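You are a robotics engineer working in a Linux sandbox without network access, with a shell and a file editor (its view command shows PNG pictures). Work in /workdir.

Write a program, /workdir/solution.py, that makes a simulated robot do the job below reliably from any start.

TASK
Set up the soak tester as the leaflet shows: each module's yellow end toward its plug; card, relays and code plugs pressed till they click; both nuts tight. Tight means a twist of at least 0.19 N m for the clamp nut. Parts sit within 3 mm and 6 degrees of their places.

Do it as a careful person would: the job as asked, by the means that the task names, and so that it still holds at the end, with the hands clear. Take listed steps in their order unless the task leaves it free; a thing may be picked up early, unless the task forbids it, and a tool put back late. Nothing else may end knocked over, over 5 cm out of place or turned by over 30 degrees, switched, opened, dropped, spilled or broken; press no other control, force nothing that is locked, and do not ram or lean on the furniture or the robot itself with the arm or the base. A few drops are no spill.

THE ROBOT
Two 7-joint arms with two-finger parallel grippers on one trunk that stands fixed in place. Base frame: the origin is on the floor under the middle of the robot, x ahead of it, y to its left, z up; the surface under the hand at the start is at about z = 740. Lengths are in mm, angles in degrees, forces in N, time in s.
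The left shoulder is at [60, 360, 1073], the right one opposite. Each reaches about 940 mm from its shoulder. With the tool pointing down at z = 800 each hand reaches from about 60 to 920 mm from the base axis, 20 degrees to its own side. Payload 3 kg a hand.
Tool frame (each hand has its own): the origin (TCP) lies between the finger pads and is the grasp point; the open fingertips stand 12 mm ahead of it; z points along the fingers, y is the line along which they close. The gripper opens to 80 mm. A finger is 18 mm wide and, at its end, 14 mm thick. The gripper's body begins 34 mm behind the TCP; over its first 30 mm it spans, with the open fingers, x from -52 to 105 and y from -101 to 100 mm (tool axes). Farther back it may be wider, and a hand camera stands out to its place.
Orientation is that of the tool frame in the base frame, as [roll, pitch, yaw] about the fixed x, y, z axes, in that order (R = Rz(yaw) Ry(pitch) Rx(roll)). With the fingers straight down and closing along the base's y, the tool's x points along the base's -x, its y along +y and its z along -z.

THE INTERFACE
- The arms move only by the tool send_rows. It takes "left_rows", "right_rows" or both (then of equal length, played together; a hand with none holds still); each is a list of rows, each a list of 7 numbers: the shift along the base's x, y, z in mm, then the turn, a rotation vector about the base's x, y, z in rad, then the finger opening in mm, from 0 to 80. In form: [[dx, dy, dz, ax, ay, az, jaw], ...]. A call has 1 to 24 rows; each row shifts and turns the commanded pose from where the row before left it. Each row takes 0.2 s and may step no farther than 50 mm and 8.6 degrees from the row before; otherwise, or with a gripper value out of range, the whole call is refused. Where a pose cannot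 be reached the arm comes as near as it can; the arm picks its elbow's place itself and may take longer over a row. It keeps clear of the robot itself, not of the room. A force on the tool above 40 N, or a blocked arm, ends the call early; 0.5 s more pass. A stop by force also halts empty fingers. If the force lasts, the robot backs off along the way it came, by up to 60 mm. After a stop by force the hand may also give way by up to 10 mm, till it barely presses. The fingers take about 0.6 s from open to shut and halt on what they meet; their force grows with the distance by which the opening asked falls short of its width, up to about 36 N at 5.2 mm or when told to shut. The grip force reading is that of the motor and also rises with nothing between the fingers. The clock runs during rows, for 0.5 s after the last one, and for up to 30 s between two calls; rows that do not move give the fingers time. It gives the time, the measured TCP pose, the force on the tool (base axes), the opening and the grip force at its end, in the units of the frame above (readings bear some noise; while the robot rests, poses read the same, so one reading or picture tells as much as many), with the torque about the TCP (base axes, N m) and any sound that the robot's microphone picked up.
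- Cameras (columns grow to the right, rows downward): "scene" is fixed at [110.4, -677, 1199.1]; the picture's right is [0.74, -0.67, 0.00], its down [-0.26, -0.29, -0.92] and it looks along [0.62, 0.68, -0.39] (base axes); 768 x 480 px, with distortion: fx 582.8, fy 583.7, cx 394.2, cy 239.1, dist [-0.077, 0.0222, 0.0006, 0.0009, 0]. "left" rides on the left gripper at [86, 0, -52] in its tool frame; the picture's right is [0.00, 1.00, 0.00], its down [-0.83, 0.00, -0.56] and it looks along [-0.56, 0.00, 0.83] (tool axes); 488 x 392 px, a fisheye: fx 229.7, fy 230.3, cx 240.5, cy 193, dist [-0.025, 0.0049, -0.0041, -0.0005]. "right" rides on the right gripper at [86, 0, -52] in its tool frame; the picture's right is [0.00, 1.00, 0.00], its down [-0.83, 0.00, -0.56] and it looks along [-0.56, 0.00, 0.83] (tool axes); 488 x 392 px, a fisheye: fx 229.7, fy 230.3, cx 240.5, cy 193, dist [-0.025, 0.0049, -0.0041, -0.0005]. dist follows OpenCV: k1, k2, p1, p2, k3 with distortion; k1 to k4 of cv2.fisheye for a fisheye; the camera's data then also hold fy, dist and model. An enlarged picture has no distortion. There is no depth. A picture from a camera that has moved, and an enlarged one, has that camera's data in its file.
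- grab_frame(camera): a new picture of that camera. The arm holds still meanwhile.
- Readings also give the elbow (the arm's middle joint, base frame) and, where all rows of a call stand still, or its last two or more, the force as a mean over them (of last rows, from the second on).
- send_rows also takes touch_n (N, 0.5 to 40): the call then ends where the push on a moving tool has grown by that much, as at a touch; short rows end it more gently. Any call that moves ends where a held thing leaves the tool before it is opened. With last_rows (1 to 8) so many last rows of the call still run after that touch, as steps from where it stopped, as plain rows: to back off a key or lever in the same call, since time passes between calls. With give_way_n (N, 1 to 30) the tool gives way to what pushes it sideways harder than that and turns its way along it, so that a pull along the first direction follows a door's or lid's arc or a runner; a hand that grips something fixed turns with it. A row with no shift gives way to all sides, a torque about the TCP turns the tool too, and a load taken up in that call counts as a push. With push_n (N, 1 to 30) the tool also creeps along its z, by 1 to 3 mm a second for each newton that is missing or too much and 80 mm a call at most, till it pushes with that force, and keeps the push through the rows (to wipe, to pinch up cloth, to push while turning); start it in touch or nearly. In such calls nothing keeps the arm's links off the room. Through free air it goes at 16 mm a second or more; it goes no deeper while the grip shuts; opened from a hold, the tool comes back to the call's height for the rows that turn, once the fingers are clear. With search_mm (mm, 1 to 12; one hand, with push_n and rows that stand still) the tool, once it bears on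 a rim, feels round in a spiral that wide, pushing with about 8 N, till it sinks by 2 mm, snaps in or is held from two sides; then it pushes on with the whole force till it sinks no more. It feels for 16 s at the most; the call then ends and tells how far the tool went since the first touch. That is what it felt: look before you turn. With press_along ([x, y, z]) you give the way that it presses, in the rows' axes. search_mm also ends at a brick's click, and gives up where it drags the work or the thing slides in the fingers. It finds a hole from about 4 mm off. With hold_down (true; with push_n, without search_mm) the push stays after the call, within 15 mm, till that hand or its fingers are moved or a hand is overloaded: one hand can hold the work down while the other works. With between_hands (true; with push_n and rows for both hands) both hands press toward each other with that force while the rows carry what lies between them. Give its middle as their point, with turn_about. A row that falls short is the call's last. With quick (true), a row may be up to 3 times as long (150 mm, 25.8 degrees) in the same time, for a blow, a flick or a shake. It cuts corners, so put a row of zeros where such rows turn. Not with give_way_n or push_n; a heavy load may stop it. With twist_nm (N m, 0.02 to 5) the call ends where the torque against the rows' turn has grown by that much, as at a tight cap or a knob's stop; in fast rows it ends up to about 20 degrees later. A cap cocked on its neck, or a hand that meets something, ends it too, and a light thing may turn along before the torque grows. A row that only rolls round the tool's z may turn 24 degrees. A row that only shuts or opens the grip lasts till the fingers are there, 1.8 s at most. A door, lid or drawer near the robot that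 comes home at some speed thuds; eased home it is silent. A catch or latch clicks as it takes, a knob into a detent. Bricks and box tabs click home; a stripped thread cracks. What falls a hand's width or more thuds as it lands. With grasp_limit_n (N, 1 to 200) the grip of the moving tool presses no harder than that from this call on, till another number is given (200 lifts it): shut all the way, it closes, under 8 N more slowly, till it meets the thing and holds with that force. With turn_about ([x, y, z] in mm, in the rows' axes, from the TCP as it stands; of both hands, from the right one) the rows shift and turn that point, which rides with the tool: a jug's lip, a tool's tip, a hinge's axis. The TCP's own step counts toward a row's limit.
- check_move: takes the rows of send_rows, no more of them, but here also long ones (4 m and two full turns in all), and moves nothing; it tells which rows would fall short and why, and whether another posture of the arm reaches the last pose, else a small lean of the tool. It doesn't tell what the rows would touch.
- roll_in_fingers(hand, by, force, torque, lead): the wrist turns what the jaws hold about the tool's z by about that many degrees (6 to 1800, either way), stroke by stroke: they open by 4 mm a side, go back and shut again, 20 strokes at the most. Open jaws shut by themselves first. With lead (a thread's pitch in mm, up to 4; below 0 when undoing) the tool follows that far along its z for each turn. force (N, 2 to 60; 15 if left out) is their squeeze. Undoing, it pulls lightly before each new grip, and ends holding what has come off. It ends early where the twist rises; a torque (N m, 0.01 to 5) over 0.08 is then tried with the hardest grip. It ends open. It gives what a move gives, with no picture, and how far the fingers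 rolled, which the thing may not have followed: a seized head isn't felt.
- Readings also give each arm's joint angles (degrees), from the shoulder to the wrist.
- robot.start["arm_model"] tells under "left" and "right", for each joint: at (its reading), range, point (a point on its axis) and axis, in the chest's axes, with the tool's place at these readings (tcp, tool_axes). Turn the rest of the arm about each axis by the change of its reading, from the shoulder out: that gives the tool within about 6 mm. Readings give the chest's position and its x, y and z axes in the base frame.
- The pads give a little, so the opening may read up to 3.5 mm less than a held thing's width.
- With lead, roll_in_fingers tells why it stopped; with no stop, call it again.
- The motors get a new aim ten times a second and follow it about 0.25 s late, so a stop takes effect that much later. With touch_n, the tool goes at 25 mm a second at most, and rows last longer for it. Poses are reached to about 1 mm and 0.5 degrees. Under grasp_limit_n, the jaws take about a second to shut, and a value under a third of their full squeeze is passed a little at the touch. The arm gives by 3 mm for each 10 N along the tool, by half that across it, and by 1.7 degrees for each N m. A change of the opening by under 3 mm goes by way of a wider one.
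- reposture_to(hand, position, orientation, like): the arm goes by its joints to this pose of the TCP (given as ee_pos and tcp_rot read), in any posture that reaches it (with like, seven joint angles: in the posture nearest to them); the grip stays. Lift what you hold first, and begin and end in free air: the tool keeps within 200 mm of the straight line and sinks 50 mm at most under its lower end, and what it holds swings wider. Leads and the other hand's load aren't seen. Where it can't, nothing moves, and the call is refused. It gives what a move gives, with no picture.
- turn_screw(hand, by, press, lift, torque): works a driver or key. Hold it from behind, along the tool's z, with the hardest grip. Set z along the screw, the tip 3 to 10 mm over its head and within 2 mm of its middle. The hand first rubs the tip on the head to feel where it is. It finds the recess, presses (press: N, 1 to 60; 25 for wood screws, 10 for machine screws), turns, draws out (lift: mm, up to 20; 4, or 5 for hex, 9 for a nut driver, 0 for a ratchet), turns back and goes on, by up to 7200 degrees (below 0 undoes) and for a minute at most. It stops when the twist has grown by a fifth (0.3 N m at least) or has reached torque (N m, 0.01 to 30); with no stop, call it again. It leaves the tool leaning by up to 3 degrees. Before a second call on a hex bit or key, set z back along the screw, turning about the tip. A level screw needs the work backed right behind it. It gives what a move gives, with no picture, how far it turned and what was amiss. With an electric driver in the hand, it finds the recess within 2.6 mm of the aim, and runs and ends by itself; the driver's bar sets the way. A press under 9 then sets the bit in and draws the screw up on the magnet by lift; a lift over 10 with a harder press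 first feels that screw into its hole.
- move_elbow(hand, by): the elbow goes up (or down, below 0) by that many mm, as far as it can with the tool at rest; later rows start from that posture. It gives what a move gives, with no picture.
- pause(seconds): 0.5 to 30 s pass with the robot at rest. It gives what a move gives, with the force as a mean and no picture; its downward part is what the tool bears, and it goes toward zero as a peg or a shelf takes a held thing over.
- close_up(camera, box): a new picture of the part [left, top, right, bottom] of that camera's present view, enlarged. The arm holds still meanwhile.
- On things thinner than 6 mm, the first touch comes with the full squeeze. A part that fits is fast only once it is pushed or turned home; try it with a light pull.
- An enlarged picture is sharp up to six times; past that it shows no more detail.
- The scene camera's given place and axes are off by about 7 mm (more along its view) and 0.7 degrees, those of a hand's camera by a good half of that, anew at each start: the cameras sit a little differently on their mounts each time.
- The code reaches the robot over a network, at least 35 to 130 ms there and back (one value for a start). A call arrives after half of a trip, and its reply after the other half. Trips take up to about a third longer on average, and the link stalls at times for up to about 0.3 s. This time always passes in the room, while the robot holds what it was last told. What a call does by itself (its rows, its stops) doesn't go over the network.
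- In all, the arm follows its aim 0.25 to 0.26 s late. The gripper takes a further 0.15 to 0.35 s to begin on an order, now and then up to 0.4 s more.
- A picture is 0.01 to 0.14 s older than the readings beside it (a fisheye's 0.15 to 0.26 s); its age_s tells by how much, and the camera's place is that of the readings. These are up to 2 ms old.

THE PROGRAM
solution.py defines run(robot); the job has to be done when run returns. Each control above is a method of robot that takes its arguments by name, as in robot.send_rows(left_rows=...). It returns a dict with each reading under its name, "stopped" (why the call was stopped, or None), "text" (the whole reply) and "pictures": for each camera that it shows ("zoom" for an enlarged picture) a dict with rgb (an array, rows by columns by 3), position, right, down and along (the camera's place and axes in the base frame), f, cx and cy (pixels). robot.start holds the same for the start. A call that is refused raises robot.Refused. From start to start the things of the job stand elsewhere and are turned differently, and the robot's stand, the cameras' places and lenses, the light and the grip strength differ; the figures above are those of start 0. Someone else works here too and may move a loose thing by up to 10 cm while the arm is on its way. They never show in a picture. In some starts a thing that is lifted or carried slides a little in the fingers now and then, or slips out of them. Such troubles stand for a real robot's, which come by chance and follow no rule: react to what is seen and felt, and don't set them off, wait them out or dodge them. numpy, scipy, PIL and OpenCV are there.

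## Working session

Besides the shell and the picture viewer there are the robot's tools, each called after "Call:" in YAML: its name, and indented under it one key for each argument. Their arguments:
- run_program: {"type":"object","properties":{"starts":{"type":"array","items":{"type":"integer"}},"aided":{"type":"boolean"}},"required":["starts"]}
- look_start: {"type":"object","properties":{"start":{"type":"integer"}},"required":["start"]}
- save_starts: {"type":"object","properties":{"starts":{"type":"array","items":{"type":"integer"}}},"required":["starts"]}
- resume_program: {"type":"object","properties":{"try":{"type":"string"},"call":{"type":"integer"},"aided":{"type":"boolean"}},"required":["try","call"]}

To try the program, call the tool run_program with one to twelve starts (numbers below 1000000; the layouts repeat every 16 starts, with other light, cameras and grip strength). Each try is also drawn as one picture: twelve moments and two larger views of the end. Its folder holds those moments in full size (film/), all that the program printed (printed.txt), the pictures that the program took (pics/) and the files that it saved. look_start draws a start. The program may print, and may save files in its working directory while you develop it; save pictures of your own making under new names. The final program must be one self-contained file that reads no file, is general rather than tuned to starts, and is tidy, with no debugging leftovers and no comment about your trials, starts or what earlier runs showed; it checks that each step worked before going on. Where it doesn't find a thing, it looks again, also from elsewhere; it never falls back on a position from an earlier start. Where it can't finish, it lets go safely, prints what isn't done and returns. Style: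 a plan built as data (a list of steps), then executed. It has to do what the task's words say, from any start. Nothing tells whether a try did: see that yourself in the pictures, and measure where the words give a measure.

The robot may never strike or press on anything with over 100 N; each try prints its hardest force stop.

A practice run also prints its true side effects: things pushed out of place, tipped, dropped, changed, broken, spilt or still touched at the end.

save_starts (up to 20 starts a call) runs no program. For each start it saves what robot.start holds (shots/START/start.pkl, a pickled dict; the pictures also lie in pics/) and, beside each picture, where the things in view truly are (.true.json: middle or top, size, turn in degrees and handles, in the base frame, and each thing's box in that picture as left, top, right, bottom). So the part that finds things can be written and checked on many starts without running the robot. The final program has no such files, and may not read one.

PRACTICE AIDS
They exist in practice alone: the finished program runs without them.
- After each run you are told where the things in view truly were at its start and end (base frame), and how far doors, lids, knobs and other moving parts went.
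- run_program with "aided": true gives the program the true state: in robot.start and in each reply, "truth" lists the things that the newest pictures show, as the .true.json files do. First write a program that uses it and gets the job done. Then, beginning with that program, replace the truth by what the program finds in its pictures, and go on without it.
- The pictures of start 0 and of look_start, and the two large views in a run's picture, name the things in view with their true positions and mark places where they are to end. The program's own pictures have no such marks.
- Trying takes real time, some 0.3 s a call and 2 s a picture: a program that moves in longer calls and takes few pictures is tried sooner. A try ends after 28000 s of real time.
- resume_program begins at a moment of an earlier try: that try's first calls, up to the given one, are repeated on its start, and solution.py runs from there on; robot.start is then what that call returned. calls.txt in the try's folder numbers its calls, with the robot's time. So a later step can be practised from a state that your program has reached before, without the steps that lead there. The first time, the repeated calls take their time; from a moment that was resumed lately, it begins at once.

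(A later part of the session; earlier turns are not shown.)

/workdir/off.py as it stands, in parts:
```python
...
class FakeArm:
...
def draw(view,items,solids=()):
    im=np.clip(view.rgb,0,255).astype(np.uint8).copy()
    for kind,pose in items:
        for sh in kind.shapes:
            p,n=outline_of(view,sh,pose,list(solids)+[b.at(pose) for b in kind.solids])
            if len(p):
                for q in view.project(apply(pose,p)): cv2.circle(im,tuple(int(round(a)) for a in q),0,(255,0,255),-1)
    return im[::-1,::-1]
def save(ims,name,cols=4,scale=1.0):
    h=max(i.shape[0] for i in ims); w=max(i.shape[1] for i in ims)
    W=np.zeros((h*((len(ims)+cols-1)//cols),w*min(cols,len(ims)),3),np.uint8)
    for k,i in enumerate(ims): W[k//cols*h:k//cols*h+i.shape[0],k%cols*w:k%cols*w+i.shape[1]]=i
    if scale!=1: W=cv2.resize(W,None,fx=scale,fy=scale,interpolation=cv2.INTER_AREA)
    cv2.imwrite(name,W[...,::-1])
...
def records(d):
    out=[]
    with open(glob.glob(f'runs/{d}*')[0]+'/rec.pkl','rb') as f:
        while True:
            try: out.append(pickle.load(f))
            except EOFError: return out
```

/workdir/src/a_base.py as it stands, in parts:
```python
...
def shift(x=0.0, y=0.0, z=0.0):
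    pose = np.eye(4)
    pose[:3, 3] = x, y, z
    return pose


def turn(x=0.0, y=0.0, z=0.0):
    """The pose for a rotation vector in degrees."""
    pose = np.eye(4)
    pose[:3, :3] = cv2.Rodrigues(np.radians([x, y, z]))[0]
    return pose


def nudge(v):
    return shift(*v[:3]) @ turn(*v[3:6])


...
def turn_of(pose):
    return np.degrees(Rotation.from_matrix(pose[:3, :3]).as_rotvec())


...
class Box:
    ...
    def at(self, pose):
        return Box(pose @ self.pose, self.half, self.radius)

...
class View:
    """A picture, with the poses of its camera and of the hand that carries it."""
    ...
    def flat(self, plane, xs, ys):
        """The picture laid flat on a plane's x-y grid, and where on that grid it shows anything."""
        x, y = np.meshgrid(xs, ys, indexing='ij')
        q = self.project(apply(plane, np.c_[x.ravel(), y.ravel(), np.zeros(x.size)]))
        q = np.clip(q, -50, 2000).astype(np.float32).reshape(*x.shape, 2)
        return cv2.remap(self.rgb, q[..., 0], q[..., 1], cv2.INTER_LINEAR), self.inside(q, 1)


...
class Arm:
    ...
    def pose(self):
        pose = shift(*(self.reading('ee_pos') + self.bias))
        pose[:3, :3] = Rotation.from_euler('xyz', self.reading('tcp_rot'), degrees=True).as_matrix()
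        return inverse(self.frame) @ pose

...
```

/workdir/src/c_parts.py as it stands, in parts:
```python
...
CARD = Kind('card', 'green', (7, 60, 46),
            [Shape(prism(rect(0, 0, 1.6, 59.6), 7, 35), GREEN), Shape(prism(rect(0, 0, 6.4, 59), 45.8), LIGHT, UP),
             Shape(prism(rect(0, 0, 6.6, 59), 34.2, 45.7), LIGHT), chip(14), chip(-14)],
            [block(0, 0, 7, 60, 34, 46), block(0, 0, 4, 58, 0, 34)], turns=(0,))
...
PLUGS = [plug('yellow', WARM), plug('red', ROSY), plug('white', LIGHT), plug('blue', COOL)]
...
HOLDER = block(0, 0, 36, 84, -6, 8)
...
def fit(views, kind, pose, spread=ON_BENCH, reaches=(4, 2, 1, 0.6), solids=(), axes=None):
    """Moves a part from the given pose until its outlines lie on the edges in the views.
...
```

View /workdir/pics/a.png

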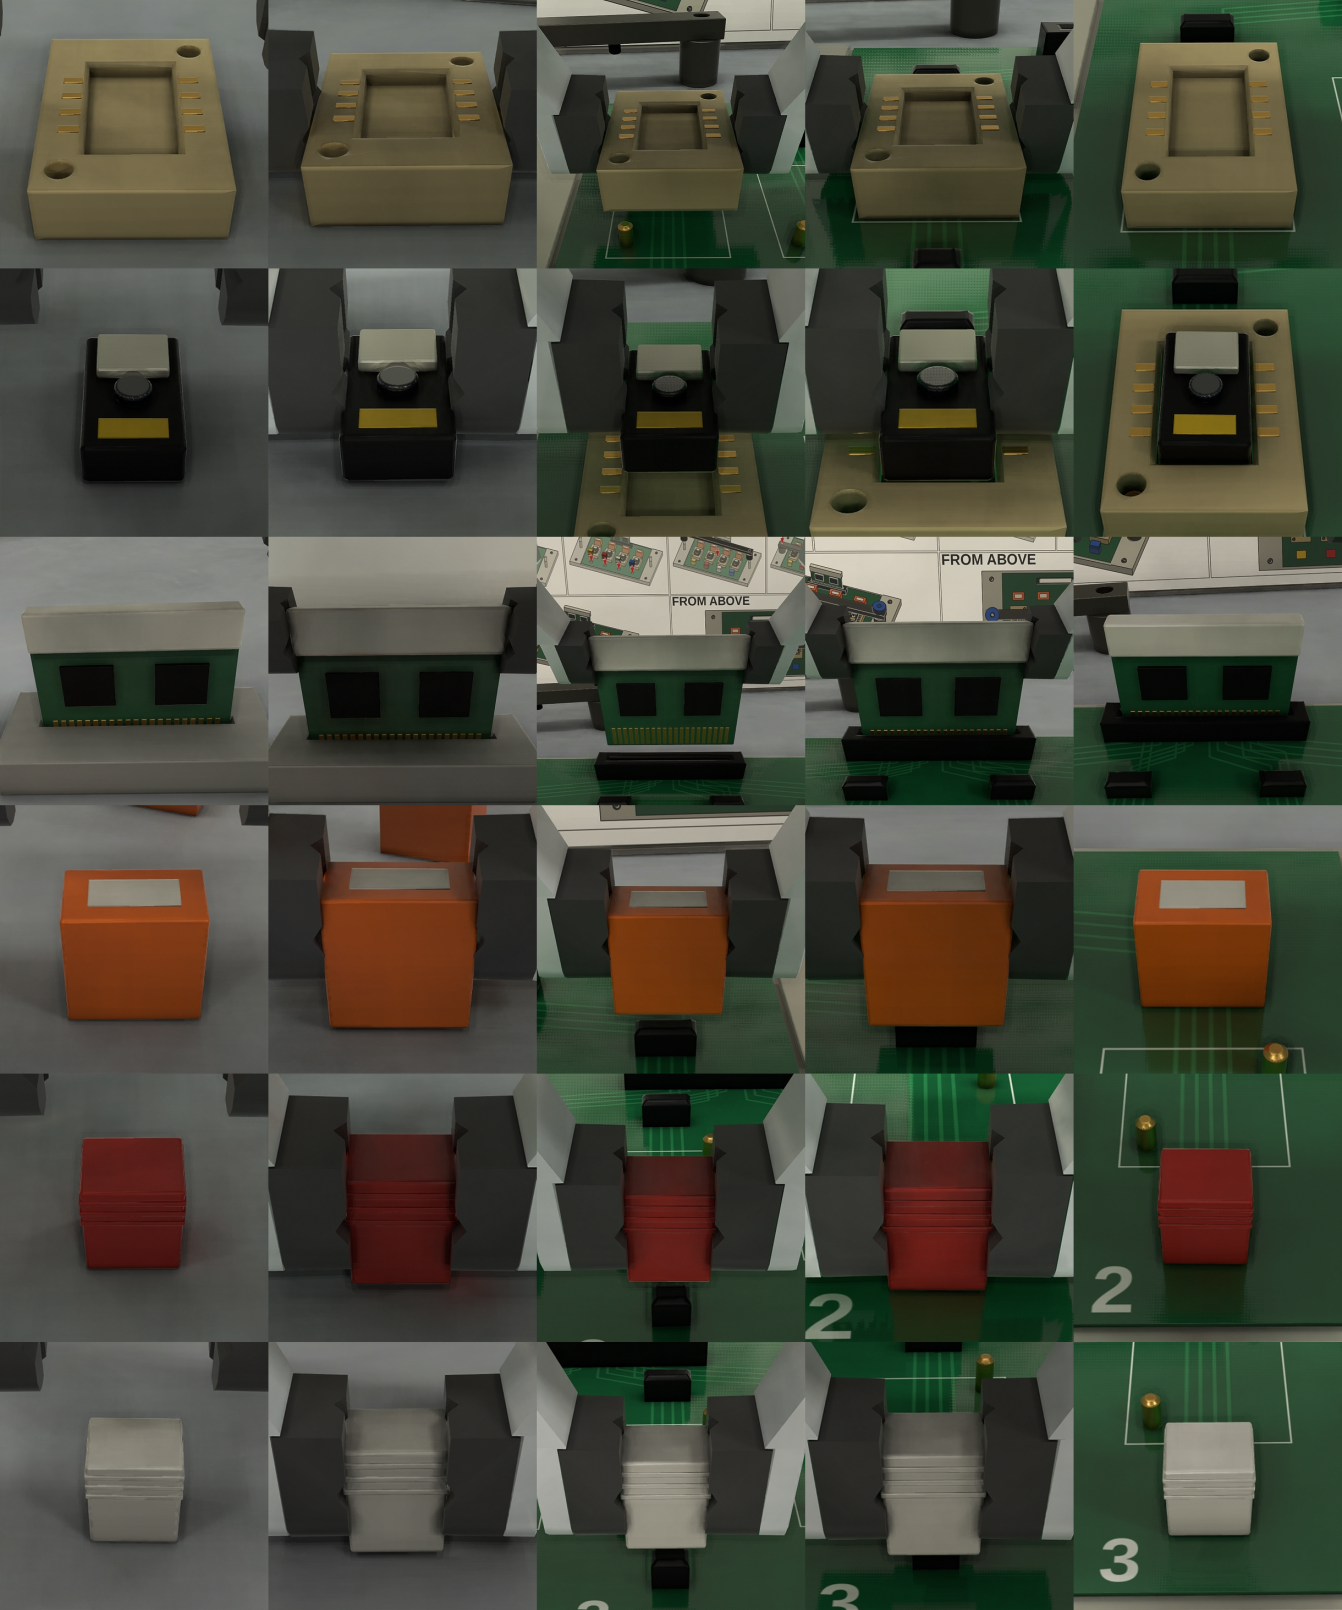

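```bash
cd /workdir && cat > t.py <<'EOF'
from off import *
import re
R=records('011')
print(R[122][2].keys())
keys=set()
for i,(n,kw,r) in enumerate(R):
    for l in r.get('text','').split('\n'):
        k=re.sub(r'[-\d.]+','',l.split(':')[0])[:30]
        if k not in keys and not l.startswith(('left_','right_')): keys.add(k); print(i,l[:160])
for i in (122,123,124,144,145,146,167,168): print(i,R[i][2]['time'],R[i][1].get('touch_n'),R[i][2]['stopped'] and R[i][2]['stopped'][:30])
EOF
python t.py; sed -n 120,126p runs/011_start0/calls.txt | cut -c1-200
```

```text
dict_keys(['stopped', 'text', 'time', 'left_ee_pos', 'left_tcp_rot', 'left_wrist_force', 'left_wrist_torque', 'left_width', 'left_grasp_force', 'left_joint angles', 'left_elbow', 'right_ee_pos', 'right_tcp_rot', 'right_wrist_force', 'right_wrist_torque', 'right_width', 'right_grasp_force', 'right_joint angles', 'right_elbow', "right joints allow a turn about the tool's z of", 'chest position', 'chest axes', 'stopped in row 7 (right hand)', 'pictures'])
0 time: 0.0
0 chest position: [-0.1, 0.0, 1073.0]
0 chest axes: [[1.0, -0.0004, 0.0], [0.0004, 1.0, 0.0], [0.0, 0.0, 1.0]]
1 left joints allow a turn about the tool's z of: [240.0, -140.0]
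2 right joints allow a turn about the tool's z of: [140.0, -240.0]
4 taken
7 2.15 times; it has an f, cx and cy of its own
22 stopped in row 12 (left hand): the force on the tool changed by as much as was asked; the commanded pose now lies on the row's line, as far along as the tool go
54 stopped in row 13 (right hand): the force on the tool changed by as much as was asked; the commanded pose now lies on the row's line, as far along as the tool g
120 heard: snap
122 195.8 10 stopped in row 7 (right hand):
123 198.2 12 stopped in row 9 (right hand):
124 199.6 12 stopped in row 4 (right hand):
144 234.5 10 None
145 237.9 12 stopped in row 14 (right hand)
146 241.3 12 stopped in row 14 (right hand)
167 276.1 10 stopped in row 12 (left hand):
168 279.2 12 stopped in row 12 (left hand):
120 193.7 s send_rows
121 193.8 s close_up
122 195.8 s send_rows
123 198.2 s send_rows
124 199.6 s send_rows
125 201.6 s send_rows
126 202.6 s send_rows
```

```bash
cd /workdir && cat > t.py <<'EOF'
from off import *
R=records('011')
for i,(n,kw,r) in enumerate(R):
    if 'heard' in r: print(i,n,kw.get('touch_n'),repr(r['heard']),len(kw.get('left_rows',kw.get('right_rows',[]))),r['stopped'] and r['stopped'][:20])
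EOF
python t.py
```

```text
120 send_rows 4 'snap' 11 stopped in row 11 (r
144 send_rows 10 'snap' 24 None
165 send_rows 4 'snap' 11 stopped in row 11 (l
190 send_rows 10 'snap' 24 stopped in row 21 (r
```

```bash
cd /workdir && cat > t.py <<'EOF'
from off import *
R=records('011')
ARM={'left':FakeArm(nudge(np.array([-0.14,2.75,6.31,0.1,0.07,0.12])),nudge(np.array([780.29,-50.58,752.8,0.18,0,-0.06])),np.ones(3)*1.03),'right':FakeArm(nudge(np.array([-0.16,-3.09,1.82,-0.29,0.09,0.06])),nudge(np.array([779.76,-50.63,753.7,.1,-.04,-.28])),np.ones(3)*1.06)}
def V(i):
    a=ARM[R[i][1]['camera']]; a.w=R[i-1][2][R[i][1]['camera']+'_width']; return View(R[i][2]['pictures']['zoom'],a)
def rectify(v,pose,face,sz,s=20):
    # face x-: plane at x=-sx/2, rows z down, cols y
    pl=pose@shift(-sz[0]/2)@np.array([[0,0,-1,0],[0,-1,0,0],[-1,0,0,0],[0,0,0,1.]])
    xs=np.arange(-sz[2]-3,3,1/s); ys=np.arange(-sz[1]/2-3,sz[1]/2+3,1/s)
    rgb,_=v.flat(pl,xs,ys); im=np.clip(rgb*1.5,0,255).astype(np.uint8).copy()
    for z in np.arange(0,sz[2]+.1,1): im[int((sz[2]+3-z)*s),::6]=(0,255,255) if z%5==0 else (0,120,120)
    for y in (3,3+sz[1]): im[::4,int(y*s)]=(0,255,255)
    return im
ims=[]
for i,K,p in ((153,PLUGS[1],shift(-135.3,-81.3,-13.6)@turn(z=-24.4)),(176,PLUGS[2],shift(-143.8,-370.7,-13.6)@turn(z=15.3))):
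    v=V(i); f=fit([V(i-3),v],K,p); ims.append(rectify(v,f.pose,0,(12,15,17))); ims.append(draw(v,[(K,f.pose)])); ims.append(draw(V(i-3),[(K,f.pose)]))
v=V(108); f=fit([V(105),v],CARD,shift(124.9,-341,-7.3)@turn(z=-20.3),(3,3,1,3,3,3),solids=[HOLDER.at(shift(124.9,-341,-7.3)@turn(z=-20.3))]); print(f.pose[:3,3],turn_of(f.pose),f.share)
ims+=[draw(V(105),[(CARD,f.pose)]),draw(v,[(CARD,f.pose)]),draw(V(111),[(CARD,f.pose)])]
save(ims,'pics/a.png',3,1)
EOF
python t.py
```

```text
[ 125.24 -340.54   -7.14] [  1.44   0.29 -19.93] 0.8934624697336562
```

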